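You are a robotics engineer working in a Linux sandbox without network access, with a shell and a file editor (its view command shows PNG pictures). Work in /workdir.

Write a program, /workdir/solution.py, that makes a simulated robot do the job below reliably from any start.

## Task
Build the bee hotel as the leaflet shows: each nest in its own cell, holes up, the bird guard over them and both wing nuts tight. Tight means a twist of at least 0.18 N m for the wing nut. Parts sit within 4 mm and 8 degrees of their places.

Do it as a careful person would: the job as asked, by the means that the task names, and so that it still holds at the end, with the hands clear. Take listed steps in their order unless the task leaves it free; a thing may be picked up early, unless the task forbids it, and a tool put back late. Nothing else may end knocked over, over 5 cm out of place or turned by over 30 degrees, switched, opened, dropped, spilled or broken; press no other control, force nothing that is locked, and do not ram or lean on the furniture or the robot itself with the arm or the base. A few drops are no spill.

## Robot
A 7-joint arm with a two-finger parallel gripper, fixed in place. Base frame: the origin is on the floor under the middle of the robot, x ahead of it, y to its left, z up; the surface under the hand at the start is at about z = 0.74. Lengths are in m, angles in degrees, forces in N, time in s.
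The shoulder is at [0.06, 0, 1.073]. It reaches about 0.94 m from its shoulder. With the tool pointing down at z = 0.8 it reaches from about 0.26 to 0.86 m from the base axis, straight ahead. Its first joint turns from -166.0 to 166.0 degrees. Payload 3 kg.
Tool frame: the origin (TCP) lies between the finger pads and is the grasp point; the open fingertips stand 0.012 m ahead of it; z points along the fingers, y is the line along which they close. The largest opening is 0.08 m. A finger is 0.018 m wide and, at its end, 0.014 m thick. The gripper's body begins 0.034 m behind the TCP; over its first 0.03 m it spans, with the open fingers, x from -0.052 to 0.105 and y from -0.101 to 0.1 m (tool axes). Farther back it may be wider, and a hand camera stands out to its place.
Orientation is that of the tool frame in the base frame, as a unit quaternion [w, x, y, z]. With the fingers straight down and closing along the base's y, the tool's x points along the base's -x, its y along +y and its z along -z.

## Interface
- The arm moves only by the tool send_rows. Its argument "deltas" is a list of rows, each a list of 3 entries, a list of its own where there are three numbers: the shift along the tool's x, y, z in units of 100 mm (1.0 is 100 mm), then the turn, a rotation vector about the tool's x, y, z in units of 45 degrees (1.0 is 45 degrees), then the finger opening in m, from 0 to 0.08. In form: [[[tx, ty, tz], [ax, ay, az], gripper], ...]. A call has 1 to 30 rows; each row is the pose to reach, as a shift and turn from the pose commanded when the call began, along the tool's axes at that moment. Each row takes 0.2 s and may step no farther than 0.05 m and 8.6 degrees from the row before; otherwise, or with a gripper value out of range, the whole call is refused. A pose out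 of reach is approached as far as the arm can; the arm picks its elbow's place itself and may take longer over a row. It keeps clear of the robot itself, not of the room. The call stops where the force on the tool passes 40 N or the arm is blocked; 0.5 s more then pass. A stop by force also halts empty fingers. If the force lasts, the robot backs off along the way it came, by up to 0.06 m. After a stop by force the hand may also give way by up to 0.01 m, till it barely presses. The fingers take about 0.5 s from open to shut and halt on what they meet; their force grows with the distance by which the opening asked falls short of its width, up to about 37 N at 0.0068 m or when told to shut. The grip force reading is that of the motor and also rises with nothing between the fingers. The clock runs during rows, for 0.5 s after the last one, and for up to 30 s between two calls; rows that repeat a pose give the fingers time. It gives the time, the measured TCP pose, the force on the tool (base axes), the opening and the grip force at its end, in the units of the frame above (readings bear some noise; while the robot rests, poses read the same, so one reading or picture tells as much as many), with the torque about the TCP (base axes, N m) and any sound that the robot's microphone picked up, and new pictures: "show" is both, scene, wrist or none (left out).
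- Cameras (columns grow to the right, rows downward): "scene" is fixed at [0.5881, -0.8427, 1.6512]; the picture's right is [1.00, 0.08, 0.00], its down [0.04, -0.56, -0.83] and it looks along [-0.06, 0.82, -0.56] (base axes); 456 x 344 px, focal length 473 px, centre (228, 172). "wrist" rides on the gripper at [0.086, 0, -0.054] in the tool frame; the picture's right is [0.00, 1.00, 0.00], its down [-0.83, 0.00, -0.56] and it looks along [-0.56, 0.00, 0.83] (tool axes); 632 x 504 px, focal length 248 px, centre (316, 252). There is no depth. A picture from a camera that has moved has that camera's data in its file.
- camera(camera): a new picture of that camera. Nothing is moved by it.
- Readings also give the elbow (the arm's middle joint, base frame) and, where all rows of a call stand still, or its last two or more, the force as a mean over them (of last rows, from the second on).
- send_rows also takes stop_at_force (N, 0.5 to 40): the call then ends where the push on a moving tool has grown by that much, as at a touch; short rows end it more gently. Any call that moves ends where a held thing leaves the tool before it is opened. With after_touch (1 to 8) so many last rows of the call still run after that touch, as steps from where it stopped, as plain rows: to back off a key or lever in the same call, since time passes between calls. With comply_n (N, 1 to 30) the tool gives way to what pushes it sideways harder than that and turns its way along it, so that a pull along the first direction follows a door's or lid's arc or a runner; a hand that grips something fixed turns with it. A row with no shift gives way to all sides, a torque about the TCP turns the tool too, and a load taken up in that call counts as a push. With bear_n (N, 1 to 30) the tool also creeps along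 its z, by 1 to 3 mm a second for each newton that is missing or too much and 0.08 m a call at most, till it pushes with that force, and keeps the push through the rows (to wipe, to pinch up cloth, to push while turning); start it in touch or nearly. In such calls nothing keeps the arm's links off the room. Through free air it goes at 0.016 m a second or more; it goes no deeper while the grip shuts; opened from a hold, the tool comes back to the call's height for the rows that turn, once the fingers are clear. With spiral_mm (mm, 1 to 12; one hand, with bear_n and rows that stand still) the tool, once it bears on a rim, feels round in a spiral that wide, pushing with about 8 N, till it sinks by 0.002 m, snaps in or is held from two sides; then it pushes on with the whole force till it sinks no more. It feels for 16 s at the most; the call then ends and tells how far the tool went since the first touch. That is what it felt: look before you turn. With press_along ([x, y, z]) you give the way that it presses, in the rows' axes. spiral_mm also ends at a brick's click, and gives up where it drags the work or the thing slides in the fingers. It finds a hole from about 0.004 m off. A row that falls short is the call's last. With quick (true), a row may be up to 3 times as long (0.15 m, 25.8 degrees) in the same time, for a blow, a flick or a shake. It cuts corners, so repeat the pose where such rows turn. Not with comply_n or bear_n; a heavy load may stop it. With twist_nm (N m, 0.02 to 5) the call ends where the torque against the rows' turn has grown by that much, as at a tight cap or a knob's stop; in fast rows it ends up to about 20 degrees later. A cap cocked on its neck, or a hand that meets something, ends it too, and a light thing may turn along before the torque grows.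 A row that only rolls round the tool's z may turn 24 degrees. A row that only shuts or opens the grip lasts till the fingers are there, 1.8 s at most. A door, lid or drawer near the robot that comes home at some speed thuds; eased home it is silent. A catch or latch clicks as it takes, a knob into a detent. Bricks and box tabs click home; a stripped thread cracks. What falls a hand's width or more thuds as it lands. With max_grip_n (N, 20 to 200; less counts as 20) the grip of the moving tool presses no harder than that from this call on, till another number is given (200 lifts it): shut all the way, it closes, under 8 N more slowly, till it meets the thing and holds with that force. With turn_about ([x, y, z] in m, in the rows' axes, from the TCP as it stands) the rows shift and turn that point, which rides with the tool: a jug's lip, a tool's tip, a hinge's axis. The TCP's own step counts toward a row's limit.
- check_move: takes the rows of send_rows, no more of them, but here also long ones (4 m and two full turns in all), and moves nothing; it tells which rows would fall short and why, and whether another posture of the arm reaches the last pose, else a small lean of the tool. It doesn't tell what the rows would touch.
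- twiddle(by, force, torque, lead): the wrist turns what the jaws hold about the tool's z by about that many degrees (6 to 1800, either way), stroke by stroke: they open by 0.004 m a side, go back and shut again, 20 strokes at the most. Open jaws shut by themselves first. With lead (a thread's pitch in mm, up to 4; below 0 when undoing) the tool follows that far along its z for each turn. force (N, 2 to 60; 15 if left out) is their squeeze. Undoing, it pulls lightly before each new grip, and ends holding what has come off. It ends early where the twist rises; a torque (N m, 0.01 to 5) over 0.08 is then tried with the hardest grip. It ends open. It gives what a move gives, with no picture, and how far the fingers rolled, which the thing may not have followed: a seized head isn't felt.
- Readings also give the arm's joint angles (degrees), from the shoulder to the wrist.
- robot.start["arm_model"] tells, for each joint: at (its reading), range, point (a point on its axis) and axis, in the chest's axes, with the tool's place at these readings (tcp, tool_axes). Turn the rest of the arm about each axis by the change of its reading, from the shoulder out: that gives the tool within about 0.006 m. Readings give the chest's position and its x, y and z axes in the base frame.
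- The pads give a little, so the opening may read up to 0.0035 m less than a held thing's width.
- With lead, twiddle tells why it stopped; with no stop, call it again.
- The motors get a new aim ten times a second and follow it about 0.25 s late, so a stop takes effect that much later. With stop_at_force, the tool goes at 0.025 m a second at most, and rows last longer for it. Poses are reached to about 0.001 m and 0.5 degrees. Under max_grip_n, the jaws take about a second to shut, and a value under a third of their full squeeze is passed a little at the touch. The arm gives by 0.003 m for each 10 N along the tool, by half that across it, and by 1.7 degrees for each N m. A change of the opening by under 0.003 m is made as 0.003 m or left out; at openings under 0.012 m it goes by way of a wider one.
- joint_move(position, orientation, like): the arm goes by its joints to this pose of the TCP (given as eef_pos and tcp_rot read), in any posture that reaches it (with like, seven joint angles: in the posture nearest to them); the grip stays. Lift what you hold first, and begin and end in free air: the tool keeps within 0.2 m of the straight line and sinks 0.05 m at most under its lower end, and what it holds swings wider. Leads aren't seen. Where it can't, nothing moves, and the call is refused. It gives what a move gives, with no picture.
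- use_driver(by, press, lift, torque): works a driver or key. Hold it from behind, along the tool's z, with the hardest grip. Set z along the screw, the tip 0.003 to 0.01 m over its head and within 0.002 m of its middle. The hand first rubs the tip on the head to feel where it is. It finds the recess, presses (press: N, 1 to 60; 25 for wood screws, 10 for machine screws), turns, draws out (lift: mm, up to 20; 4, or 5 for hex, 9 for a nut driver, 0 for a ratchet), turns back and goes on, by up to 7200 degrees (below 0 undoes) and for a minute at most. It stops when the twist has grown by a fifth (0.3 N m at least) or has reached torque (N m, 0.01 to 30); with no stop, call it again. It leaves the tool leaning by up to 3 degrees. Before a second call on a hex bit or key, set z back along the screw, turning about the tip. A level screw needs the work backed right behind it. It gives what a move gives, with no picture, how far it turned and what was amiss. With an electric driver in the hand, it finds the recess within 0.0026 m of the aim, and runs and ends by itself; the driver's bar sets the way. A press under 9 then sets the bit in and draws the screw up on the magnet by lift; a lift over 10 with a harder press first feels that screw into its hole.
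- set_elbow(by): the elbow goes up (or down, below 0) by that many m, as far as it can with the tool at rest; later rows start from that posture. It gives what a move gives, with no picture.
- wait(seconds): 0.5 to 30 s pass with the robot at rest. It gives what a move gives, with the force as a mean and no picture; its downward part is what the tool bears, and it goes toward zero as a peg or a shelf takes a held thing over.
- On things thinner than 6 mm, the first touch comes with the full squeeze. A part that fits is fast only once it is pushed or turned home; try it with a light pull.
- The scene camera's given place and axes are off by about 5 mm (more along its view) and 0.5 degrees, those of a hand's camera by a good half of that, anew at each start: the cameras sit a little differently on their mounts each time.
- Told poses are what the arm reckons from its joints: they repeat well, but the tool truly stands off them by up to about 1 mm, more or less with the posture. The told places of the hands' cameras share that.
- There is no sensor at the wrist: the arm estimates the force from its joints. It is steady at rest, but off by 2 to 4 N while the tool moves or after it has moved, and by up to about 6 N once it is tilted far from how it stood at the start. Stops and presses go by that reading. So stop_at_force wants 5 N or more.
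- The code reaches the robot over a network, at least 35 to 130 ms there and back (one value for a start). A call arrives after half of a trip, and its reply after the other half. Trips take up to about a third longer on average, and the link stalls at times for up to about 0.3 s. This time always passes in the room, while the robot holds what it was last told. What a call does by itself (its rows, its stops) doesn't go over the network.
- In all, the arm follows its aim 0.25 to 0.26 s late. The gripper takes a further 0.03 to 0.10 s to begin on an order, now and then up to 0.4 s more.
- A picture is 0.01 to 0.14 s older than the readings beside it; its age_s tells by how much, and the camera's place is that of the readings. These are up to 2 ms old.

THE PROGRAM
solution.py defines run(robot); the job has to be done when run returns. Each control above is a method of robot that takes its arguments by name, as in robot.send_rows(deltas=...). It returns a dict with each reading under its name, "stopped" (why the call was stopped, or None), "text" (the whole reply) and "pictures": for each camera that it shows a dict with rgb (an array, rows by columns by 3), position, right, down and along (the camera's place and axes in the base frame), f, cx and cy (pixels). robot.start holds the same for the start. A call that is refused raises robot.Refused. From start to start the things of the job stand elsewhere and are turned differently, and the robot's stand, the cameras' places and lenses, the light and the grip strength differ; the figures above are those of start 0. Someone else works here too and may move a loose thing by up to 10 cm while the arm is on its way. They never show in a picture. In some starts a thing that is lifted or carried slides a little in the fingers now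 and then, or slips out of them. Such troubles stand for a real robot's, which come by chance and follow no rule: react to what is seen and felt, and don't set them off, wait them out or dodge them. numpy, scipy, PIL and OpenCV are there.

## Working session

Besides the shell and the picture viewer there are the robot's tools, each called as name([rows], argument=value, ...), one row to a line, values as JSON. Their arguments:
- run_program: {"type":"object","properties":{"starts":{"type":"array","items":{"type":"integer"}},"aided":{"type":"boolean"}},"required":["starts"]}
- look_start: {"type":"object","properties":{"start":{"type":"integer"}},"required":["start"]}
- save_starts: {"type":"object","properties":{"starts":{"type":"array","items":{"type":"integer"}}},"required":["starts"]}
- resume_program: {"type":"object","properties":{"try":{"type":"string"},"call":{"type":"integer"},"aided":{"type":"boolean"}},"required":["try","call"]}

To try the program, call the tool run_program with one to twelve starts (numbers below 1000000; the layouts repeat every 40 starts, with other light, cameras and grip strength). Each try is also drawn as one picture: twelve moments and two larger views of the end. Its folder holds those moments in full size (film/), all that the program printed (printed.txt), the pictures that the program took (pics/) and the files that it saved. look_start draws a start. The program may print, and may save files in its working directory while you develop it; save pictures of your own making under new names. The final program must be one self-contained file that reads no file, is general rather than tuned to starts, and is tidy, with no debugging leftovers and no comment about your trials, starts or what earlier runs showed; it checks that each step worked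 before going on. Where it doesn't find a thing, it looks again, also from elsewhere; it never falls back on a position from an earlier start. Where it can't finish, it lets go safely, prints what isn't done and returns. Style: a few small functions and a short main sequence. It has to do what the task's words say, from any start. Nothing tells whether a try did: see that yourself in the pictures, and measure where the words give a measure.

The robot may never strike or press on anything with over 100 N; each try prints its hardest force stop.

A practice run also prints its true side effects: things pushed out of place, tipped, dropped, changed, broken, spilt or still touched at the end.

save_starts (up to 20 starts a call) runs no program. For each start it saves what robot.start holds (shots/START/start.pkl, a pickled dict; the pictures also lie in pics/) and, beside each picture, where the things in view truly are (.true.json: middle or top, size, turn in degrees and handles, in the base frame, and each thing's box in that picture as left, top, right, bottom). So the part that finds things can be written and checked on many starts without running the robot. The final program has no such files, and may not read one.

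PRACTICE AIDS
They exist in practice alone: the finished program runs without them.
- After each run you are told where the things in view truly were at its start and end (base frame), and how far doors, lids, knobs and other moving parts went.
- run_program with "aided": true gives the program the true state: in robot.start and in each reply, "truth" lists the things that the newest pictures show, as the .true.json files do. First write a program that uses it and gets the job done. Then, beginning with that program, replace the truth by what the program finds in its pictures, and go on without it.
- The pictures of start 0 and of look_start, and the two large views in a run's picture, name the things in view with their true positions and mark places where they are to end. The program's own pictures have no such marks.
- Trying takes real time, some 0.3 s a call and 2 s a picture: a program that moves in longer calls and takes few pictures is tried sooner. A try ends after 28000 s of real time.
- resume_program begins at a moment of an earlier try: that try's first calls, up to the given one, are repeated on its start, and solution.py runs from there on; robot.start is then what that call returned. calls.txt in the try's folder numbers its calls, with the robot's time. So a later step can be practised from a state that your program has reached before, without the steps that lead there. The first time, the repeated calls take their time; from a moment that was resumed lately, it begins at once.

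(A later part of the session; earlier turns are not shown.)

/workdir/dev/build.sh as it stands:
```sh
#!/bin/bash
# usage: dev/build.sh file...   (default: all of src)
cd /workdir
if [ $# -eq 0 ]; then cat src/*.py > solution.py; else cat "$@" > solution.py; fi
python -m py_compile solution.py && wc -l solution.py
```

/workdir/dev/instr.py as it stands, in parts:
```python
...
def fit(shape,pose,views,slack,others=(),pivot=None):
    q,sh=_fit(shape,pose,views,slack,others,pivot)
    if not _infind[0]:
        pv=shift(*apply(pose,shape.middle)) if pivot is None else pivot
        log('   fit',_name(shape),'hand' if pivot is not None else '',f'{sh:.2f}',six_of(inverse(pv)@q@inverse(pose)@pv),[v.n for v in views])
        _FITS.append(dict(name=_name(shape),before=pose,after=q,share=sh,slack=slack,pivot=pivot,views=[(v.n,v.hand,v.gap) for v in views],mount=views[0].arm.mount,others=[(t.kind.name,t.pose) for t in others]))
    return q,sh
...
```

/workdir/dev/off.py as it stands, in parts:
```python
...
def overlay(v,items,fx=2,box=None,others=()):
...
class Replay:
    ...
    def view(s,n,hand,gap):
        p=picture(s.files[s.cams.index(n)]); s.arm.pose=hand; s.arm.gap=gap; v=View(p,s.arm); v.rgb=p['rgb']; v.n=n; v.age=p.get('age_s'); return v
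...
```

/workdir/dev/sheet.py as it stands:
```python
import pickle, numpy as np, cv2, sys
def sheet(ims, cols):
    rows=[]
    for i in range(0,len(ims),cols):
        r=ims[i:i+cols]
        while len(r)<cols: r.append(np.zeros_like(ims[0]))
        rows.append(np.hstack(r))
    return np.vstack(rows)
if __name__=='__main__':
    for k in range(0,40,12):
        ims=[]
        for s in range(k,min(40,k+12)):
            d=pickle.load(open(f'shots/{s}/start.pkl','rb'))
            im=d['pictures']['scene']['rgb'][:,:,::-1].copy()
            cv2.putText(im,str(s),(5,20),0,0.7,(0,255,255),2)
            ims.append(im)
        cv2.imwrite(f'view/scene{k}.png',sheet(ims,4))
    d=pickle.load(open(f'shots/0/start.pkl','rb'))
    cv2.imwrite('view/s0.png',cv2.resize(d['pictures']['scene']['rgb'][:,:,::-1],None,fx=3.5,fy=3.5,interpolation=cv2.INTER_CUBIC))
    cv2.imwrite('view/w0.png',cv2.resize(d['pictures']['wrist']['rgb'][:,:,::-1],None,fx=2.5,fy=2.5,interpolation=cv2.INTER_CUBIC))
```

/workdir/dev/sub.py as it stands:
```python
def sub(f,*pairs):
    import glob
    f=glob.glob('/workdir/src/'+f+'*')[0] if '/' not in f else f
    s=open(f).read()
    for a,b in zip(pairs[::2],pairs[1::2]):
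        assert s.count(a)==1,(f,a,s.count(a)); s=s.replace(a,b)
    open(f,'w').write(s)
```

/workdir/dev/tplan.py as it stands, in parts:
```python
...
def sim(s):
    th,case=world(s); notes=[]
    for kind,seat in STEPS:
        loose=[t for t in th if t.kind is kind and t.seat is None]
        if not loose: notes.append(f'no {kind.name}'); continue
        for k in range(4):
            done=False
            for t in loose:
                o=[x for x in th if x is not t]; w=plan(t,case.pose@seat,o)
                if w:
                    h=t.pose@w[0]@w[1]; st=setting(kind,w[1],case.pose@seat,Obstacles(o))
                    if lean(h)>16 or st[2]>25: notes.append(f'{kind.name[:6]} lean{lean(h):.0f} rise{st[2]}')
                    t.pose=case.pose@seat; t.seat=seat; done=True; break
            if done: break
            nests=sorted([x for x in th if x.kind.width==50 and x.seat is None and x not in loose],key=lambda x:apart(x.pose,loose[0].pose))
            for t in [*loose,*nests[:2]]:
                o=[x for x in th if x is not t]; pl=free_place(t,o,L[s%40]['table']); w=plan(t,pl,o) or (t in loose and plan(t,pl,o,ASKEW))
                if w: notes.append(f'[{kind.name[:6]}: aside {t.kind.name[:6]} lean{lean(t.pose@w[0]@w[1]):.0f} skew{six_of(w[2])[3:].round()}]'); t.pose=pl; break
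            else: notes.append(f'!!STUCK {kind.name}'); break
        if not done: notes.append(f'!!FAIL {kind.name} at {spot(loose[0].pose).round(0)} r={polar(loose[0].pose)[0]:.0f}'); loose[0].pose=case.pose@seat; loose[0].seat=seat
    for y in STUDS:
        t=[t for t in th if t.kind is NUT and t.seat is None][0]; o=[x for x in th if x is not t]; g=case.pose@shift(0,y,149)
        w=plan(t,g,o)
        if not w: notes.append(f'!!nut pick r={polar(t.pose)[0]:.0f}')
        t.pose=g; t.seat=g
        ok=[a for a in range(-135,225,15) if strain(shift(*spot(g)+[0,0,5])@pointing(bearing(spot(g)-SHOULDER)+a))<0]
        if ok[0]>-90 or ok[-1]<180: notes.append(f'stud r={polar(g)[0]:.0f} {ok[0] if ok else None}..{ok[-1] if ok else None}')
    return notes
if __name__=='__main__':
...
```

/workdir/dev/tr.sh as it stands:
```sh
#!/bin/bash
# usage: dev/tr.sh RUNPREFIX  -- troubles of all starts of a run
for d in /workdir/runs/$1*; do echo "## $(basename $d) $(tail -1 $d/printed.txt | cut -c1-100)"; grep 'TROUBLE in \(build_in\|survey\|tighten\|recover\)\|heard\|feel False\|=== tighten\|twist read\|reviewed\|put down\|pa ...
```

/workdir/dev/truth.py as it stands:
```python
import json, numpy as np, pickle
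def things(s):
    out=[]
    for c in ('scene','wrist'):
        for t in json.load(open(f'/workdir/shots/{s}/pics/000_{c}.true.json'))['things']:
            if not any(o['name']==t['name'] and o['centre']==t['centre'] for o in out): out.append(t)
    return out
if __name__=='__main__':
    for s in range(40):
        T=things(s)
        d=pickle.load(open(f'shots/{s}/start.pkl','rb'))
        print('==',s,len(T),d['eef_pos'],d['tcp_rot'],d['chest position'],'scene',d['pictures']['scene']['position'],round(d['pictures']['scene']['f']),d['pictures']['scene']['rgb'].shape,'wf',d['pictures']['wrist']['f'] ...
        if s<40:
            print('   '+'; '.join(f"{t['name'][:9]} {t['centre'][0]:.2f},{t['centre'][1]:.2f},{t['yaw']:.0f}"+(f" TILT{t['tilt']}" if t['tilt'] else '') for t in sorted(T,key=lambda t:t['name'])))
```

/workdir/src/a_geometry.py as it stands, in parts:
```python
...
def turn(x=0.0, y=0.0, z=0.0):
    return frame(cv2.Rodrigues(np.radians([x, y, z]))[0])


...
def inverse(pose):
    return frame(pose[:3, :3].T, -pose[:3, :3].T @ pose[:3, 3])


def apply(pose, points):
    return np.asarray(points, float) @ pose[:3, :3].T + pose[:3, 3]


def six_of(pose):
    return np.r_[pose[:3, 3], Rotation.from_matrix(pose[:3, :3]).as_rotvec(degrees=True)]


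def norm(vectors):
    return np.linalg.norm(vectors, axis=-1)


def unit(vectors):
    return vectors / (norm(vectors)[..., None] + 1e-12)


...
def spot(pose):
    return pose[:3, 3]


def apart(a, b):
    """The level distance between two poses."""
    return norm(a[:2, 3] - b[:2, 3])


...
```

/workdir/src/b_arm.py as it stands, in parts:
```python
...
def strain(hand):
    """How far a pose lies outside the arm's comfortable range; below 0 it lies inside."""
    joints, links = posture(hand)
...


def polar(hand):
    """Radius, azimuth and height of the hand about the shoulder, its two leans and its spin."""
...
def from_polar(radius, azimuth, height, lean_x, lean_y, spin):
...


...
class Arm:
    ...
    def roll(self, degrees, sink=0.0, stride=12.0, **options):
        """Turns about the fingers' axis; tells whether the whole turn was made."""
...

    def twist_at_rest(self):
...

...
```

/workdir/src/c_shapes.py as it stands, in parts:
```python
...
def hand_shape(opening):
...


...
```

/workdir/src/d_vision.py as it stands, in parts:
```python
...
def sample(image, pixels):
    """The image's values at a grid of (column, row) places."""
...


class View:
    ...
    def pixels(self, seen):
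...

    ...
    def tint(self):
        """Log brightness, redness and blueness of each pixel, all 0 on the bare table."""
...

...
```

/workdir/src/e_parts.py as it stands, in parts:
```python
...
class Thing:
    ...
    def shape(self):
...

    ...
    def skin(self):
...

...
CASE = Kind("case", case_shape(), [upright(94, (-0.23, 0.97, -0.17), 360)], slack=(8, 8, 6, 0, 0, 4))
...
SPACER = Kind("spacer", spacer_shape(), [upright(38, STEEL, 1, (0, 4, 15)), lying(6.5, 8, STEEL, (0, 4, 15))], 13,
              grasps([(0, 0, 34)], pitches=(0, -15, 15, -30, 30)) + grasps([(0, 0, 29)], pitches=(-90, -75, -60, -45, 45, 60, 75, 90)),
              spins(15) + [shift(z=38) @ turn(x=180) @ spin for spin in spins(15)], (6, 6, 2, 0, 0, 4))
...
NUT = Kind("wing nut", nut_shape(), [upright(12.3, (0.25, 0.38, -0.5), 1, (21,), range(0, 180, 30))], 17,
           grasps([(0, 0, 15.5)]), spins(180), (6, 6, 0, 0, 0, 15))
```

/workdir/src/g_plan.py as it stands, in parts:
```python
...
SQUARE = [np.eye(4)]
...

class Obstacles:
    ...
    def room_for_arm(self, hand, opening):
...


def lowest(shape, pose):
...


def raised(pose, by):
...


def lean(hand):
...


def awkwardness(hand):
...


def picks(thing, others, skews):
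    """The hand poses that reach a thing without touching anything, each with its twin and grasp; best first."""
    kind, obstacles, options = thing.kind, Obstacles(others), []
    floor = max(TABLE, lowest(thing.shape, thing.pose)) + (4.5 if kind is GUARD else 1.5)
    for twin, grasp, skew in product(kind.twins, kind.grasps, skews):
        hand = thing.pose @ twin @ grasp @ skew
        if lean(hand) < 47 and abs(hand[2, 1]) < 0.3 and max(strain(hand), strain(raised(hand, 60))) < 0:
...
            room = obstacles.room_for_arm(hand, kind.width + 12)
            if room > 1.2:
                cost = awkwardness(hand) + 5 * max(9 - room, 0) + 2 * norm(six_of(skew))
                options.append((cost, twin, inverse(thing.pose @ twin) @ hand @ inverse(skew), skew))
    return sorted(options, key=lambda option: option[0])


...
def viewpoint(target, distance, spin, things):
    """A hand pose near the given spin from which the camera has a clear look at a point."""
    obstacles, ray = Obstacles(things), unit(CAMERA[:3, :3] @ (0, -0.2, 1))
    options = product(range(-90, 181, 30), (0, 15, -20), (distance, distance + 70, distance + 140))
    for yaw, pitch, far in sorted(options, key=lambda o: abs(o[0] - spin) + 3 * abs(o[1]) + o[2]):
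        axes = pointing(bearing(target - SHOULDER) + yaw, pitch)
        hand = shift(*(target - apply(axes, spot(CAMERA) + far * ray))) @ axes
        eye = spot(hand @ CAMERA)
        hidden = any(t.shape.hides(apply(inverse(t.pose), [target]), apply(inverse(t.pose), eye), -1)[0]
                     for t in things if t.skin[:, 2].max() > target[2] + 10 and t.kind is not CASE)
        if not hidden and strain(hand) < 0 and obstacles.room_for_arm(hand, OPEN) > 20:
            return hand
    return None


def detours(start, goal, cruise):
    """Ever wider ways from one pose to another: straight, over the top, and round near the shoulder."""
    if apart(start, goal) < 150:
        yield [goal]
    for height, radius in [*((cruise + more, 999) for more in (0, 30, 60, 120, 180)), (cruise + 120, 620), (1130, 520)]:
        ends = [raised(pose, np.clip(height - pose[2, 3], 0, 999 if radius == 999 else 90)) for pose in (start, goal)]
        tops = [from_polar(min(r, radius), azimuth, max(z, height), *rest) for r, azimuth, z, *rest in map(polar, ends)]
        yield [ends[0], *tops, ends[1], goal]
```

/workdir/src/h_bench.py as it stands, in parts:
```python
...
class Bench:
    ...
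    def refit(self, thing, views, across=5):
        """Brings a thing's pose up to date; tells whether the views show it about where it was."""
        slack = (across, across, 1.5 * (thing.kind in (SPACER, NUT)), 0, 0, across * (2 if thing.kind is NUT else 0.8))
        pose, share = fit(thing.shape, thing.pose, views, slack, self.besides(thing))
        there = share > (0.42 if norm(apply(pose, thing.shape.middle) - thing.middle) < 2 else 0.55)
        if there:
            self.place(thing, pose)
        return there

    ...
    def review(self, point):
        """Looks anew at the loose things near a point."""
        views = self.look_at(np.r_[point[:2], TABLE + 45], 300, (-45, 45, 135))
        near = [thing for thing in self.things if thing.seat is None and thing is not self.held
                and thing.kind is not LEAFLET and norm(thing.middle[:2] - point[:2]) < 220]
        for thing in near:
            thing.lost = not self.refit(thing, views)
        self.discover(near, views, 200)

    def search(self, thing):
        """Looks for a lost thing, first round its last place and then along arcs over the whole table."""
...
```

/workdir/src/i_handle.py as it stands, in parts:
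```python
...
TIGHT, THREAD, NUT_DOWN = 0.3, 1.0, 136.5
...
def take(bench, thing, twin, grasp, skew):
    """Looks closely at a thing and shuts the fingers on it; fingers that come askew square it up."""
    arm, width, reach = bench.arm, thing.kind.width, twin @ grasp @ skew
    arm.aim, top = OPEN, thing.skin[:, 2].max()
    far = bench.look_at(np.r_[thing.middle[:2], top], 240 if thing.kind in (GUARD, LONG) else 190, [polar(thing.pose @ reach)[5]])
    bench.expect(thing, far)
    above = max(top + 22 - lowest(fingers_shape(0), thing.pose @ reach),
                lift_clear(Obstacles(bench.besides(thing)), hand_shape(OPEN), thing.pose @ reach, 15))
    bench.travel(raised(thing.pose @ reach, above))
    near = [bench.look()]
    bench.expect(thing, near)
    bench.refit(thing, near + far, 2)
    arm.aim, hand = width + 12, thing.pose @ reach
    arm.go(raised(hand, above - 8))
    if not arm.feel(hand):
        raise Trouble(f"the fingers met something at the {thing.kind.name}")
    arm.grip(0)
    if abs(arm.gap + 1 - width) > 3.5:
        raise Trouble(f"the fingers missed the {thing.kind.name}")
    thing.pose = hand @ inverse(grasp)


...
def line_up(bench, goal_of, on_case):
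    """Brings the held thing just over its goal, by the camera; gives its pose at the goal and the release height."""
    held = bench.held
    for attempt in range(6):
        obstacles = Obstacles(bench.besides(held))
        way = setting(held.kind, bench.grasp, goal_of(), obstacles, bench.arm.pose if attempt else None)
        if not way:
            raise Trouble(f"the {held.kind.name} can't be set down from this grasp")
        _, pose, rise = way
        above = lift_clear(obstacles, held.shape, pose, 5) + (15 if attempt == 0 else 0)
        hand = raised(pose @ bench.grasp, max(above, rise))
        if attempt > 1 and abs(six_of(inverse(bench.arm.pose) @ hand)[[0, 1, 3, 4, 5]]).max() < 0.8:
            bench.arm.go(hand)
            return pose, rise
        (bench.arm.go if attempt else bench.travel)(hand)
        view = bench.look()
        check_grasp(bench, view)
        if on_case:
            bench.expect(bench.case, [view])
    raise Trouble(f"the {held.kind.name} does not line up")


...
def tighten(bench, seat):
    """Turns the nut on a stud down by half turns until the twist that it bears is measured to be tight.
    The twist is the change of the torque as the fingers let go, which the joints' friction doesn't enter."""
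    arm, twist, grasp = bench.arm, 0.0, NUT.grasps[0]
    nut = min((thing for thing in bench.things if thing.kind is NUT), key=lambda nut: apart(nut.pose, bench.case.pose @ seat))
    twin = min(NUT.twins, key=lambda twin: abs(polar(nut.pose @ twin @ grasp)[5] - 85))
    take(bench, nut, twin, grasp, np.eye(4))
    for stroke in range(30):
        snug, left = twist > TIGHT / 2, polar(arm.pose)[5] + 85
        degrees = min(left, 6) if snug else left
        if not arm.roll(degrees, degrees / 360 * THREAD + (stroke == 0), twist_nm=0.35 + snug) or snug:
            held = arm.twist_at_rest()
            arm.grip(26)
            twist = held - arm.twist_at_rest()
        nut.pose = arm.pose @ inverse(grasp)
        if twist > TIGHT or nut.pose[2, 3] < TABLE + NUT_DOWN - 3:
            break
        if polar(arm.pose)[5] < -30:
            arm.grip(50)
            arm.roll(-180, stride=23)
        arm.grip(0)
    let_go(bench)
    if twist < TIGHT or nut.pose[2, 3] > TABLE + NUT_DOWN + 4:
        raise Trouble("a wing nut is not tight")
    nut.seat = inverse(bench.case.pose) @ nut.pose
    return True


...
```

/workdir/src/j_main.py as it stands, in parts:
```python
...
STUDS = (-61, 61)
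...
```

View /workdir/view/a.png

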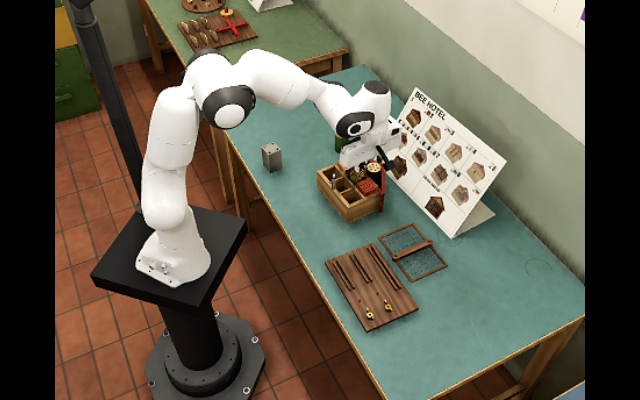

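```bash
cd /workdir && python - <<'EOF'
import sys; sys.path.insert(0,'dev')
from sub import sub
sub('g_','ASKEW = [turn(x=roll, z=yaw) for roll, yaw in ((-6, 0), (6, 0), (-10, 0), (10, 0), (0, -12), (0, 12), (0, -22), (0, 22))]',
'ASKEW = [turn(x=roll, z=yaw) for roll, yaw in product((0, -6, 6, -10, 10), (0, -12, 12, -22, 22))]',
'''        if lean(hand) < 47 and abs(hand[2, 1]) < 0.3 and max(strain(hand), strain(raised(hand, 60))) < 0:
            hand = raised(hand, max(0, floor - lowest(hand_shape(kind.width + 12), hand)))
            room = obstacles.room_for_arm(hand, kind.width + 12)
''','''        rise = max(0, floor - lowest(hand_shape(kind.width + 12), hand))
        on_pads = (abs(rise * hand[2, :3]) < (7.5, 1.6, 10)).all()
        if lean(hand) < 53 and abs(hand[2, 1]) < 0.3 and on_pads and max(strain(hand), strain(raised(hand, 60))) < 0:
            hand = raised(hand, rise)
            room = obstacles.room_for_arm(hand, kind.width + 12)
''',
'cost = awkwardness(hand) + 5 * max(9 - room, 0) + 2 * norm(six_of(skew))','cost = awkwardness(hand) + 5 * max(9 - room, 0) + 50 * abs(hand[2, 1]) + 2 * norm(six_of(skew))',
'''    options = product(range(-90, 181, 30), (0, 15, -20), (distance, distance + 70, distance + 140))
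    for yaw, pitch, far in sorted(options, key=lambda o: abs(o[0] - spin) + 3 * abs(o[1]) + o[2]):
''','''    options = product(range(-90, 181, 30), (0, 15, -20, -40), (distance, distance + 70, distance + 140))
    options = sorted(options, key=lambda option: abs(option[0] - spin) + 3 * abs(option[1]) + option[2])
    for blockers, (yaw, pitch, far) in product((things, []), options):
''','for t in things if t.skin[:, 2].max() > target[2] + 10 and t.kind is not CASE)','for t in blockers if t.skin[:, 2].max() > target[2] + 10 and t.kind is not CASE)',
'''    for height, radius in [*((cruise + more, 999) for more in (0, 30, 60, 120, 180)), (cruise + 120, 620), (1130, 520)]:
        ends = [raised(pose, np.clip(height - pose[2, 3], 0, 999 if radius == 999 else 90)) for pose in (start, goal)]
        tops = [from_polar(min(r, radius), azimuth, max(z, height), *rest) for r, azimuth, z, *rest in map(polar, ends)]
        yield [ends[0], *tops, ends[1], goal]
''','''    ways = [*((cruise + more, 999, 1) for more in (0, 30, 60, 120, 180)), (cruise + 30, 740, 0), (cruise + 90, 700, 0),
            (cruise + 120, 620, 1), (1130, 520, 0), (1130, 520, 1)]
    for height, radius, leaning in ways:
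        ends = [raised(pose, np.clip(height - pose[2, 3], 0, 999 if radius == 999 else 90)) for pose in (start, goal)]
        tops = [from_polar(min(r, radius), azimuth, max(z, height), leaning * lean_x, leaning * lean_y, spin)
                for r, azimuth, z, lean_x, lean_y, spin in map(polar, ends)]
        yield [ends[0], *tops, ends[1], goal]
''')
sub('h_','''        there = share > (0.42 if norm(apply(pose, thing.shape.middle) - thing.middle) < 2 else 0.55)
''','''        expected = not thing.lost and norm(apply(pose, thing.shape.middle) - thing.middle) < 3
        there = share > (0.55 if not expected else 0.28 if thing.kind is SPACER else 0.42)
''','for thing in near:','for thing in near if views else []:')
sub('i_','''        if attempt > 1 and abs(six_of(inverse(bench.arm.pose) @ hand)[[0, 1, 3, 4, 5]]).max() < 0.8:
''','''        if attempt > 1 and max(apart(bench.arm.pose, hand), *abs(six_of(inverse(bench.arm.pose) @ hand)[3:])) < 0.3 * (attempt + 1):
''','''    if abs(arm.gap + 1 - width) > 3.5:
''','''    if abs(arm.gap + 1 - width) > 3.5:
        thing.lost = True
''','''        snug, left = twist > TIGHT / 2, polar(arm.pose)[5] + 85
        degrees = min(left, 6) if snug else left
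        if not arm.roll(degrees, degrees / 360 * THREAD + (stroke == 0), twist_nm=0.35 + snug) or snug:
            held = arm.twist_at_rest()
''','''        degrees = polar(arm.pose)[5] + 85
        if twist > TIGHT / 2 or not arm.roll(degrees, degrees / 360 * THREAD + (stroke == 0), twist_nm=0.35):
            arm.roll(8 if twist > TIGHT / 2 else 4, stride=3)
            held = arm.twist_at_rest()
''','''    twin = min(NUT.twins''','''    bench.search(nut)
    twin = min(NUT.twins''')
sub('dev/instr.py','mount=views[0].arm.mount,others','mount=_B[0].arm.mount,others')
EOF
sed -i 's/|twist read\\|/|/; s/\\|twist read//' dev/tr.sh; dev/build.sh src/*.py dev/instr.py; export OMP_NUM_THREADS=1 OPENBLAS_NUM_THREADS=1; python dev/tplan.py 12 15 16 19 23 27 31 37 39 35
```

```text
1344 solution.pyTraceback (most recent call last):
  File "/workdir/dev/tplan.py", line 42, in <module>
    t=time.time(); print(s,'; '.join(sim(s)),f'({time.time()-t:.0f}s)',flush=True)
                                     ~~~^^^
  File "/workdir/dev/tplan.py", line 33, in sim
    t=[t for t in th if t.kind is NUT and t.seat is None][0]; o=[x for x in th if x is not t]; g=case.pose@shift(0,y,149)
      ~~~~~~~~~~~~~~~~~~~~~~~~~~~~~~~~~~~~~~~~~~~~~~~~~~~^^^
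IndexError: list index out of range
```

```bash
cd /workdir && python - <<'EOF'
s=open('dev/tplan.py').read(); a=s.index('    for y in STUDS:\n'); b=s.index('    return notes'); open('dev/tplan.py','w').write(s[:a]+s[b:])
EOF
export OMP_NUM_THREADS=1 OPENBLAS_NUM_THREADS=1; (python dev/tplan.py 12 15 16 19 23 > /tmp/p0.txt 2>&1 &) ; python dev/tplan.py 27 31 37 39 35; sleep 3; cat /tmp/p0.txt
```

```text
27 spacer lean30 rise1 (7s)
31 spacer lean45 rise11 (6s)
37 [spacer: aside spacer lean30 skew[ 6.  0. 12.]] (11s)
39 spacer lean30 rise1 (8s)
35 grey n lean30 rise23; [bird g: aside bird g lean15 skew[10.  0.  0.]] (6s)
12 [spacer: aside spacer lean30 skew[ 6.  0. 12.]] (12s)
15 red ne lean38 rise1; [brown : aside brown  lean30 skew[10.  0. 22.]] (7s)
16  (7s)
19  (8s)
23  (6s)
```

run_program(starts=[12,15,16,19,31,5,7,8], aided=true)

```text
start 12: the program ran to its end; ended at 519 s after 310 calls; force stops 0; side effects: none; picture: runs/023_start12/film.png
truly, at the start (base frame, m): bee hotel case middle [0.307, 0.317, 0.814], turned 46.0 degrees; long divider middle [0.555, 0.142, 0.79], turned -51.0 degrees; short divider middle [0.489, 0.125, 0.79], turned -51.0 degrees; spacer middle [0.524, 0.368, 0.75], turned -31.0 degrees; short divider middle [0.444, 0.089, 0.79], turned -51.0 degrees; spacer middle [0.469, 0.21, 0.759], turned -48.0 degrees; pale nest block middle [0.231, 0.631, 0.785], turned -11.0 degrees; reed bundle middle [0.014, 0.673, 0.785], turned 163.0 degrees; red nest block middle [0.128, 0.498, 0.785], turned 98.0 degrees; grey nest block middle [0.372, 0.616, 0.785], turned -118.0 degrees; brown nest block middle [0.204, 0.455, 0.785], turned 56.0 degrees; reed bundle middle [0.381, 0.46, 0.785], turned -136.0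 degrees; nest log middle [0.273, 0.526, 0.785], turned 19.0 degrees; bird guard middle [0.601, 0.336, 0.748], turned -42.0 degrees; wing nut middle [0.587, 0.003, 0.772], turned -51.0 degrees; wing nut middle [0.541, -0.033, 0.772], turned -51.0 degrees
truly, at the end (base frame, m): bee hotel case middle [0.308, 0.317, 0.814], turned 46.0 degrees; long divider middle [0.333, 0.292, 0.788], turned -134.0 degrees; short divider middle [0.353, 0.313, 0.788], turned -43.0 degrees; spacer middle [0.377, 0.25, 0.842], turned 69.0 degrees; short divider middle [0.314, 0.271, 0.788], turned -44.0 degrees; spacer middle [0.288, 0.334, 0.842], turned -68.0 degrees; pale nest block middle [0.272, 0.269, 0.798], turned -43.0 degrees; reed bundle middle [0.311, 0.314, 0.798], turned 13.0 degrees; red nest block middle [0.351, 0.354, 0.798], turned -44.0 degrees; grey nest block middle [0.409, 0.679, 0.765], turned -126.0 degrees; brown nest block middle [0.355, 0.273, 0.798], turned 47.0 degrees; reed bundle middle [0.381, 0.46, 0.785], turned -136.0 degrees; nest log middle [0.266, 0.357, 0.798], turned 18.0 degrees; bird guard middle [0.601, 0.336, 0.748], turned -42.0 degrees; wing nut middle [0.587, 0.003, 0.772], turned -51.0 degrees; wing nut middle [0.541, -0.033, 0.772], turned -51.0 degrees
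<run_path>.Trouble: the hand can't get at the grey nest block

start 15: the program ran to its end; ended at 788 s after 451 calls; force stops 0; side effects: none; picture: runs/023_start15/film.png
truly, at the start (base frame, m): bee hotel case middle [0.479, 0.433, 0.814], turned -41.0 degrees; long divider middle [0.636, 0.152, 0.79], turned -46.0 degrees; short divider middle [0.571, 0.13, 0.79], turned -46.0 degrees; spacer middle [0.766, 0.132, 0.759], turned -49.0 degrees; short divider middle [0.53, 0.089, 0.79], turned -46.0 degrees; spacer middle [0.598, 0.061, 0.774], turned 116.0 degrees; pale nest block middle [0.275, 0.314, 0.785], turned 19.0 degrees; reed bundle middle [0.363, 0.631, 0.785], turned 81.0 degrees; red nest block middle [0.396, 0.792, 0.785], turned 116.0 degrees; grey nest block middle [0.157, 0.47, 0.785], turned -38.0 degrees; brown nest block middle [0.492, 0.742, 0.785], turned 49.0 degrees; reed bundle middle [0.063, 0.613, 0.785], turned -161.0 degrees; nest log middle [0.407, 0.265, 0.785], turned -48.0 degrees; bird guard middle [0.704, 0.251, 0.748], turned -45.0 degrees; wing nut middle [0.679, 0.017, 0.772], turned -46.0 degrees; wing nut middle [0.638, -0.023, 0.772], turned -46.0 degrees
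truly, at the end (base frame, m): bee hotel case middle [0.479, 0.432, 0.814], turned -41.0 degrees; long divider middle [0.456, 0.406, 0.788], turned -41.0 degrees; short divider middle [0.434, 0.425, 0.788], turned -131.0 degrees; spacer middle [0.415, 0.361, 0.842], turned -18.0 degrees; short divider middle [0.477, 0.387, 0.788], turned -131.0 degrees; spacer middle [0.495, 0.452, 0.842], turned 154.0 degrees; pale nest block middle [0.431, 0.465, 0.798], turned 49.0 degrees; reed bundle middle [0.479, 0.345, 0.798], turned 55.0 degrees; red nest block middle [0.517, 0.389, 0.798], turned -132.0 degrees; grey nest block middle [0.394, 0.422, 0.798], turned -41.0 degrees; brown nest block middle [0.436, 0.384, 0.798], turned 48.0 degrees; reed bundle middle [0.475, 0.428, 0.798], turned -97.0 degrees; nest log middle [0.517, 0.474, 0.798], turned -56.0 degrees; bird guard middle [0.456, 0.405, 0.869], turned -41.0 degrees; wing nut middle [0.496, 0.452, 0.888], turned -66.0 degrees; wing nut middle [0.415, 0.36, 0.888], turned 106.0 degrees
done

start 16: the program ran to its end; ended at 407 s after 261 calls; force stops 0; side effects: none; picture: runs/023_start16/film.png
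truly, at the start (base frame, m): bee hotel case middle [0.49, 0.479, 0.814], turned -33.0 degrees; long divider middle [0.603, 0.238, 0.79], turned -40.0 degrees; short divider middle [0.541, 0.209, 0.79], turned -40.0 degrees; spacer middle [0.382, 0.243, 0.759], turned 157.0 degrees; short divider middle [0.504, 0.165, 0.79], turned -40.0 degrees; spacer middle [0.465, 0.118, 0.746], turned -41.0 degrees; pale nest block middle [0.389, 0.711, 0.785], turned 4.0 degrees; reed bundle middle [0.061, 0.618, 0.785], turned 27.0 degrees; red nest block middle [0.258, 0.408, 0.785], turned 135.0 degrees; grey nest block middle [0.314, 0.64, 0.785], turned -55.0 degrees; brown nest block middle [0.233, 0.782, 0.785], turned 15.0 degrees; reed bundle middle [0.362, 0.305, 0.785], turned 168.0 degrees; nest log middle [0.09, 0.714, 0.785], turned 60.0 degrees; bird guard middle [0.805, 0.322, 0.748], turned -80.0 degrees; wing nut middle [0.661, 0.109, 0.772], turned -40.0 degrees; wing nut middle [0.624, 0.064, 0.772], turned -40.0 degrees
truly, at the end (base frame, m): bee hotel case middle [0.49, 0.479, 0.814], turned -33.0 degrees; long divider middle [0.471, 0.449, 0.788], turned -33.0 degrees; short divider middle [0.495, 0.433, 0.788], turned -123.0 degrees; spacer middle [0.438, 0.398, 0.842], turned -84.0 degrees; short divider middle [0.447, 0.465, 0.788], turned -123.0 degrees; spacer middle [0.465, 0.118, 0.746], turned -41.0 degrees; pale nest block middle [0.389, 0.711, 0.785], turned 4.0 degrees; reed bundle middle [0.061, 0.618, 0.785], turned 27.0 degrees; red nest block middle [0.258, 0.408, 0.785], turned 135.0 degrees; grey nest block middle [0.314, 0.64, 0.785], turned -55.0 degrees; brown nest block middle [0.233, 0.782, 0.785], turned 15.0 degrees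; reed bundle middle [0.369, 0.297, 0.785], turned 172.0 degrees; nest log middle [0.09, 0.714, 0.785], turned 60.0 degrees; bird guard middle [0.805, 0.322, 0.748], turned -80.0 degrees; wing nut middle [0.624, 0.064, 0.772], turned -40.0 degrees; divider board middle [0.586, 0.172, 0.754], turned -40.0 degrees
<run_path>.Trouble: the parts are in each other's way

start 19: the program ran to its end; ended at 817 s after 460 calls; force stops 0; side effects: none; picture: runs/023_start19/film.png
truly, at the start (base frame, m): bee hotel case middle [0.407, 0.443, 0.814], turned -119.0 degrees; long divider middle [0.503, 0.191, 0.79], turned -42.0 degrees; short divider middle [0.44, 0.164, 0.79], turned -42.0 degrees; spacer middle [0.548, 0.25, 0.746], turned -113.0 degrees; short divider middle [0.401, 0.121, 0.79], turned -42.0 degrees; spacer middle [0.531, -0.063, 0.759], turned -125.0 degrees; pale nest block middle [0.293, 0.309, 0.785], turned -44.0 degrees; reed bundle middle [0.064, 0.455, 0.785], turned -149.0 degrees; red nest block middle [0.299, 0.741, 0.785], turned -61.0 degrees; grey nest block middle [0.252, 0.555, 0.785], turned -81.0 degrees; brown nest block middle [0.063, 0.584, 0.785], turned -104.0 degrees; reed bundle middle [-0.032, 0.564, 0.785], turned -55.0 degrees; nest log middle [0.141, 0.393, 0.785], turned -2.0 degrees; bird guard middle [0.672, 0.237, 0.748], turned -19.0 degrees; wing nut middle [0.556, 0.058, 0.772], turned -42.0 degrees; wing nut middle [0.517, 0.016, 0.772], turned -42.0 degrees
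truly, at the end (base frame, m): bee hotel case middle [0.407, 0.443, 0.814], turned -119.0 degrees; long divider middle [0.376, 0.461, 0.788], turned -119.0 degrees; short divider middle [0.39, 0.486, 0.788], turned -29.0 degrees; spacer middle [0.429, 0.431, 0.842], turned -59.0 degrees; short divider middle [0.362, 0.435, 0.788], turned -29.0 degrees; spacer middle [0.322, 0.49, 0.842], turned -48.0 degrees; pale nest block middle [0.43, 0.496, 0.798], turned -119.0 degrees; reed bundle middle [0.324, 0.422, 0.798], turned -177.0 degrees; red nest block middle [0.373, 0.395, 0.798], turned -119.0 degrees; grey nest block middle [0.379, 0.525, 0.798], turned -118.0 degrees; brown nest block middle [0.35, 0.475, 0.798], turned 61.0 degrees; reed bundle middle [0.402, 0.448, 0.798], turned -83.0 degrees; nest log middle [0.457, 0.415, 0.798], turned 4.0 degrees; bird guard middle [0.376, 0.461, 0.869], turned 61.0 degrees; wing nut middle [0.323, 0.49, 0.888], turned -147.0 degrees; wing nut middle [0.429, 0.431, 0.888], turned 35.0 degrees
done

start 31: the program ran to its end; ended at 765 s after 449 calls; force stops 0; side effects: none; picture: runs/023_start31/film.png
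truly, at the start (base frame, m): bee hotel case middle [0.494, 0.486, 0.814], turned 34.0 degrees; long divider middle [0.599, 0.246, 0.79], turned -47.0 degrees; short divider middle [0.534, 0.225, 0.79], turned -47.0 degrees; spacer middle [0.751, 0.164, 0.759], turned 53.0 degrees; short divider middle [0.492, 0.186, 0.79], turned -47.0 degrees; spacer middle [0.625, 0.418, 0.746], turned -128.0 degrees; pale nest block middle [0.281, 0.383, 0.785], turned 141.0 degrees; reed bundle middle [0.437, 0.687, 0.785], turned 10.0 degrees; red nest block middle [0.15, 0.548, 0.785], turned 68.0 degrees; grey nest block middle [0.265, 0.507, 0.785], turned -6.0 degrees; brown nest block middle [0.324, 0.735, 0.785], turned -150.0 degrees; reed bundle middle [0.343, 0.305, 0.785], turned 89.0 degrees; nest log middle [0.18, 0.646, 0.785], turned -175.0 degrees; bird guard middle [0.716, 0.323, 0.748], turned -34.0 degrees; wing nut middle [0.64, 0.11, 0.772], turned -47.0 degrees; wing nut middle [0.598, 0.071, 0.772], turned -47.0 degrees
truly, at the end (base frame, m): bee hotel case middle [0.493, 0.486, 0.814], turned 33.0 degrees; long divider middle [0.513, 0.457, 0.788], turned -147.0 degrees; short divider middle [0.488, 0.44, 0.788], turned -57.0 degrees; spacer middle [0.546, 0.405, 0.842], turned 68.0 degrees; short divider middle [0.537, 0.472, 0.788], turned -57.0 degrees; spacer middle [0.479, 0.508, 0.842], turned 69.0 degrees; pale nest block middle [0.448, 0.45, 0.798], turned 34.0 degrees; reed bundle middle [0.578, 0.464, 0.798], turned -2.0 degrees; red nest block middle [0.545, 0.513, 0.798], turned -57.0 degrees; grey nest block middle [0.479, 0.401, 0.798], turned 34.0 degrees; brown nest block middle [0.529, 0.432, 0.798], turned -147.0 degrees;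 reed bundle middle [0.496, 0.482, 0.798], turned -28.0 degrees; nest log middle [0.461, 0.533, 0.798], turned 155.0 degrees; bird guard middle [0.513, 0.457, 0.869], turned 33.0 degrees; wing nut middle [0.479, 0.508, 0.888], turned -177.0 degrees; wing nut middle [0.546, 0.406, 0.888], turned -174.0 degrees
done

start 5: the program ran to its end; ended at 760 s after 444 calls; force stops 0; side effects: none; picture: runs/023_start5/film.png
truly, at the start (base frame, m): bee hotel case middle [0.455, 0.539, 0.814], turned -46.0 degrees; long divider middle [0.571, 0.267, 0.79], turned -48.0 degrees; short divider middle [0.506, 0.246, 0.79], turned -48.0 degrees; spacer middle [0.705, 0.433, 0.759], turned 120.0 degrees; short divider middle [0.463, 0.208, 0.79], turned -48.0 degrees; spacer middle [0.59, 0.454, 0.759], turned 72.0 degrees; pale nest block middle [0.37, 0.704, 0.785], turned -140.0 degrees; reed bundle middle [0.078, 0.773, 0.785], turned -53.0 degrees; red nest block middle [0.341, 0.353, 0.785], turned 85.0 degrees; grey nest block middle [0.013, 0.694, 0.785], turned -28.0 degrees; brown nest block middle [0.231, 0.716, 0.785], turned 52.0 degrees; reed bundle middle [0.189, 0.633, 0.785], turned -17.0 degrees; nest log middle [0.254, 0.518, 0.785], turned -57.0 degrees; bird guard middle [0.67, 0.35, 0.748], turned -48.0 degrees; wing nut middle [0.611, 0.13, 0.772], turned -48.0 degrees; wing nut middle [0.567, 0.092, 0.772], turned -48.0 degrees
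truly, at the end (base frame, m): bee hotel case middle [0.454, 0.539, 0.814], turned -46.0 degrees; long divider middle [0.429, 0.514, 0.788], turned -46.0 degrees; short divider middle [0.409, 0.535, 0.788], turned -136.0 degrees; spacer middle [0.385, 0.471, 0.842], turned 150.0 degrees; short divider middle [0.45, 0.493, 0.788], turned -136.0 degrees; spacer middle [0.473, 0.556, 0.842], turned 25.0 degrees; pale nest block middle [0.409, 0.575, 0.798], turned -136.0 degrees; reed bundle middle [0.449, 0.451, 0.798], turned -99.0 degrees; red nest block middle [0.49, 0.493, 0.798], turned 135.0 degrees; grey nest block middle [0.368, 0.535, 0.798], turned -46.0 degrees; brown nest block middle [0.407, 0.494, 0.798], turned -136.0 degrees; reed bundle middle [0.451, 0.534, 0.798], turned 73.0 degrees; nest log middle [0.495, 0.579, 0.798], turned -91.0 degrees; bird guard middle [0.43, 0.515, 0.869], turned -46.0 degrees; wing nut middle [0.472, 0.557, 0.888], turned -71.0 degrees; wing nut middle [0.385, 0.472, 0.888], turned -87.0 degrees
done

start 7: the program ran to its end; ended at 817 s after 484 calls; force stops 0; side effects: none; picture: runs/023_start7/film.png
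truly, at the start (base frame, m): bee hotel case middle [0.443, 0.408, 0.814], turned -50.0 degrees; long divider middle [0.571, 0.203, 0.79], turned -45.0 degrees; short divider middle [0.507, 0.179, 0.79], turned -45.0 degrees; spacer middle [0.754, 0.287, 0.762], turned -17.0 degrees; short divider middle [0.466, 0.138, 0.79], turned -45.0 degrees; spacer middle [0.713, 0.115, 0.759], turned -59.0 degrees; pale nest block middle [0.109, 0.665, 0.785], turned 117.0 degrees; reed bundle middle [-0.056, 0.644, 0.785], turned 179.0 degrees; red nest block middle [0.238, 0.537, 0.785], turned 47.0 degrees; grey nest block middle [0.401, 0.611, 0.785], turned 83.0 degrees; brown nest block middle [0.164, 0.421, 0.785], turned 104.0 degrees; reed bundle middle [0.347, 0.55, 0.785], turned 134.0 degrees; nest log middle [0.242, 0.763, 0.785], turned 124.0 degrees; bird guard middle [0.705, 0.306, 0.748], turned -33.0 degrees; wing nut middle [0.617, 0.069, 0.772], turned -45.0 degrees; wing nut middle [0.576, 0.028, 0.772], turned -45.0 degrees
truly, at the end (base frame, m): bee hotel case middle [0.443, 0.407, 0.814], turned -50.0 degrees; long divider middle [0.415, 0.385, 0.788], turned -50.0 degrees; short divider middle [0.397, 0.407, 0.788], turned -140.0 degrees; spacer middle [0.463, 0.424, 0.842], turned 10.0 degrees; short divider middle [0.434, 0.362, 0.788], turned -140.0 degrees; spacer middle [0.368, 0.346, 0.842], turned 11.0 degrees; pale nest block middle [0.402, 0.447, 0.798], turned 130.0 degrees; reed bundle middle [0.439, 0.403, 0.798], turned -141.0 degrees; red nest block middle [0.475, 0.358, 0.798], turned 40.0 degrees; grey nest block middle [0.357, 0.41, 0.798], turned 129.0 degrees; brown nest block middle [0.393, 0.365, 0.798], turned -50.0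 degrees; reed bundle middle [0.43, 0.321, 0.798], turned 113.0 degrees; nest log middle [0.487, 0.444, 0.798], turned 72.0 degrees; bird guard middle [0.416, 0.385, 0.869], turned -51.0 degrees; wing nut middle [0.462, 0.424, 0.888], turned -83.0 degrees; wing nut middle [0.368, 0.346, 0.888], turned -83.0 degrees
done

start 8: the program ran to its end; ended at 1060 s after 733 calls; force stops 0; side effects: none; picture: runs/023_start8/film.png
truly, at the start (base frame, m): bee hotel case middle [0.462, 0.43, 0.814], turned 158.0 degrees; long divider middle [0.594, 0.15, 0.79], turned -44.0 degrees; short divider middle [0.531, 0.124, 0.79], turned -44.0 degrees; spacer middle [0.629, 0.289, 0.762], turned -154.0 degrees; short divider middle [0.491, 0.082, 0.79], turned -44.0 degrees; spacer middle [0.623, 0.233, 0.764], turned 171.0 degrees; pale nest block middle [0.399, 0.188, 0.785], turned -88.0 degrees; reed bundle middle [0.026, 0.706, 0.785], turned 137.0 degrees; red nest block middle [0.262, 0.528, 0.785], turned 150.0 degrees; grey nest block middle [0.349, 0.587, 0.785], turned 167.0 degrees; brown nest block middle [0.254, 0.346, 0.785], turned -72.0 degrees; reed bundle middle [0.368, 0.696, 0.785], turned -118.0 degrees; nest log middle [0.141, 0.643, 0.785], turned -175.0 degrees; bird guard middle [0.698, 0.255, 0.748], turned -34.0 degrees; wing nut middle [0.643, 0.017, 0.772], turned -44.0 degrees; wing nut middle [0.603, -0.025, 0.772], turned -44.0 degrees
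truly, at the end (base frame, m): bee hotel case middle [0.462, 0.43, 0.814], turned 158.0 degrees; long divider middle [0.476, 0.463, 0.788], turned -22.0 degrees; short divider middle [0.449, 0.474, 0.788], turned -112.0 degrees; spacer middle [0.453, 0.407, 0.842], turned -130.0 degrees; short divider middle [0.503, 0.452, 0.788], turned -112.0 degrees; spacer middle [0.499, 0.519, 0.842], turned -151.0 degrees; pale nest block middle [0.399, 0.188, 0.785], turned -88.0 degrees; reed bundle middle [0.04, 0.771, 0.764], turned 158.0 degrees; red nest block middle [0.262, 0.528, 0.785], turned 150.0 degrees; grey nest block middle [0.349, 0.587, 0.785], turned 167.0 degrees; brown nest block middle [0.254, 0.346, 0.785], turned -72.0 degrees; reed bundle middle [0.368, 0.696, 0.785], turned -118.0 degrees; nest log middle [0.443, 0.376, 0.798], turned 139.0 degrees; bird guard middle [0.698, 0.255, 0.748], turned -34.0 degrees; wing nut middle [0.643, 0.017, 0.772], turned -44.0 degrees; wing nut middle [0.603, -0.025, 0.772], turned -44.0 degrees
<run_path>.Trouble: the reed bundle is nowhere to be seen
```

```bash
cd /workdir; dev/tr.sh 023 90 12
```

```text
## 023_start12 <run_path>.Trouble: the hand can't get at the grey nest block
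[52] build_in : a part slipped out of the fingers|[61] reviewed [452.5 81.3 914.2] lost [] |[167] feel False left [0.68 0.36 2.6 ] |[233] build_in : a part slipped out of the fingers|[241] reviewed [371.2 615.9 864.3] lost [] |[241] build_in : the hand can't get at the grey nest block|[250] reviewed [ 402.32 618.03 1007.13] lost [] |[250] build_in : the hand can't get at the grey nest block|[259] reviewed [ 432.63 618.39 1007.59] lost [] |[259] build_in : the hand can't get at the grey nest block|[268] reviewed [ 463.69 618.49 1006.92] lost [] |[268] build_in : the hand can't get at the grey nest block|
## 023_start15 done
[356] === tighten True z=134.4 t=614.0 |[451] === tighten True z=134.5 t=787.5 |
## 023_start16 <run_path>.Trouble: the parts are in each other's way
[134] build_in : the reed bundle is not where it was|[142] reviewed [369.04 297.67 864.05] lost [] |[208] feel False left [0.3 0.43 0.94] |[225] feel False left [-0.22 1.16 1.06] |
## 023_start19 done
[148] feel False left [-0.77 1.15 1.39] |[271] build_in : the wing nut does not sit in the fingers as it should|[277] put down |[284] reviewed [322.31 490.94 909.67] lost [] |[372] === tighten True z=135.5 t=643.5 |[460] === tighten True z=134.4 t=817.0 |
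## 023_start31 done
[111] feel False left [-0.45 0.08 53.11] |[118] feel False left [-0.01 0.18 52.82] |[125] feel False left [-0.28 0.14 52.81] |[364] === tighten True z=134.7 t=604.6 |[449] === tighten True z=134.3 t=764.9 |
## 023_start5 done
[187] build_in : the brown nest block is not where it was|[195] reviewed [231.06 716.27 864.41] lost [] |[359] === tighten True z=134.8 t=603.4 |[444] === tighten True z=134.6 t=759.5 |
## 023_start7 done
[52] build_in : a part slipped out of the fingers|[61] reviewed [494.9 190.1 967.4] lost [] |[207] build_in : the brown nest block is not where it was|[215] reviewed [164.18 420.54 863.81] lost [] |[377] === tighten True z=134.3 t=632.5 |[484] === tighten True z=134.9 t=816.5 |
## 023_start8 <run_path>.Trouble: the reed bundle is nowhere to be seen
[140] build_in : a part slipped out of the fingers|[148] reviewed [ 24.8 706.4 863.8] lost ['reed bundle'] |[155] reviewed [ 24.67 706.71 823.8 ] lost ['reed bundle'] |[205] build_in : the reed bundle is nowhere to be seen|[214] reviewed [ 675.28 -107.72 1045.59] lost ['reed bundle'] |[221] reviewed [ 24.67 706.71 823.8 ] lost ['reed bundle'] |[271] build_in : the reed bundle is nowhere to be seen|[280] reviewed [ 675.73 -107.99 1046.14] lost ['reed bundle'] |[287] reviewed [ 24.67 706.71 823.8 ] lost ['reed bundle'] |[337] build_in : the reed bundle is nowhere to be seen|[346] reviewed [ 676.27 -107.98 1045.78] lost ['reed bundle'] |[353] reviewed [ 24.67 706.71 823.8 ] lost ['reed bundle'] |
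```

```bash
cd /workdir && python - <<'EOF'
import sys; sys.path.insert(0,'dev')
from off import *
rows=[]
for r,ns,c in (('023_start8',(144,146,148,151,153,155),(40,771,764)),('023_start12',(237,239,241,246,248,250),(409,679,765))):
    R=Replay(r); row=[]
    V={v[0]:v for f in R.F for v in f['views']}
    for n in [n for n in sorted(V) if n>=ns[0]-1][:6]:
        R.arm.mount=R.F[-1]['mount']; v=R.view(*V[n]); p=v.pixels(apply(inverse(v.camera),c)); x0,y0=np.clip(p-55,0,[522,394]).astype(int)
        row.append(overlay(v,[],2,(x0,y0,x0+110,y0+110))); q=np.int32(p); print(n,np.median(v.tint[q[1]-12:q[1]+12,q[0]-12:q[0]+12].reshape(-1,3),0),end=' ')
    print(); rows.append(np.hstack(row))
cv2.imwrite('view/a.png',np.vstack(rows))
# side tint of the log
R=Replay('023_start5')
for f in [f for f in R.F if f['name']=='nest log' and f['pivot'] is None][:3]:
    v=R.view(*f['views'][0]); d=unit((spot(v.camera)-spot(f['after']))*[1,1,0]); P=[spot(f['after'])+25*d+[0,0,z] for z in range(20,80,5)]
    print('log',np.median(sample(v.tint,[v.pixels(apply(inverse(v.camera),P))])[0],0))
EOF
```

```text
144 [-0.11  0.01 -0.53] 146 [-0.25 -0.01 -0.57] 148 [-0.25 -0.02 -0.57] 151 [-0.11  0.01 -0.53] 153 [-0.26 -0.01 -0.56] 155 [-0.26 -0.02 -0.57] 
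237 [ 0.2   0.3  -0.04] 239 [ 0.15  0.28 -0.05] 241 [ 0.17  0.28 -0.05] 246 [ 0.22  0.3  -0.04] 248 [ 0.16  0.28 -0.04] 250 [ 0.1   0.29 -0.06] 
log [-1.09  0.47 -0.18]
log [-1.4   0.51 -0.25]
log [-1.4   0.51 -0.25]
```

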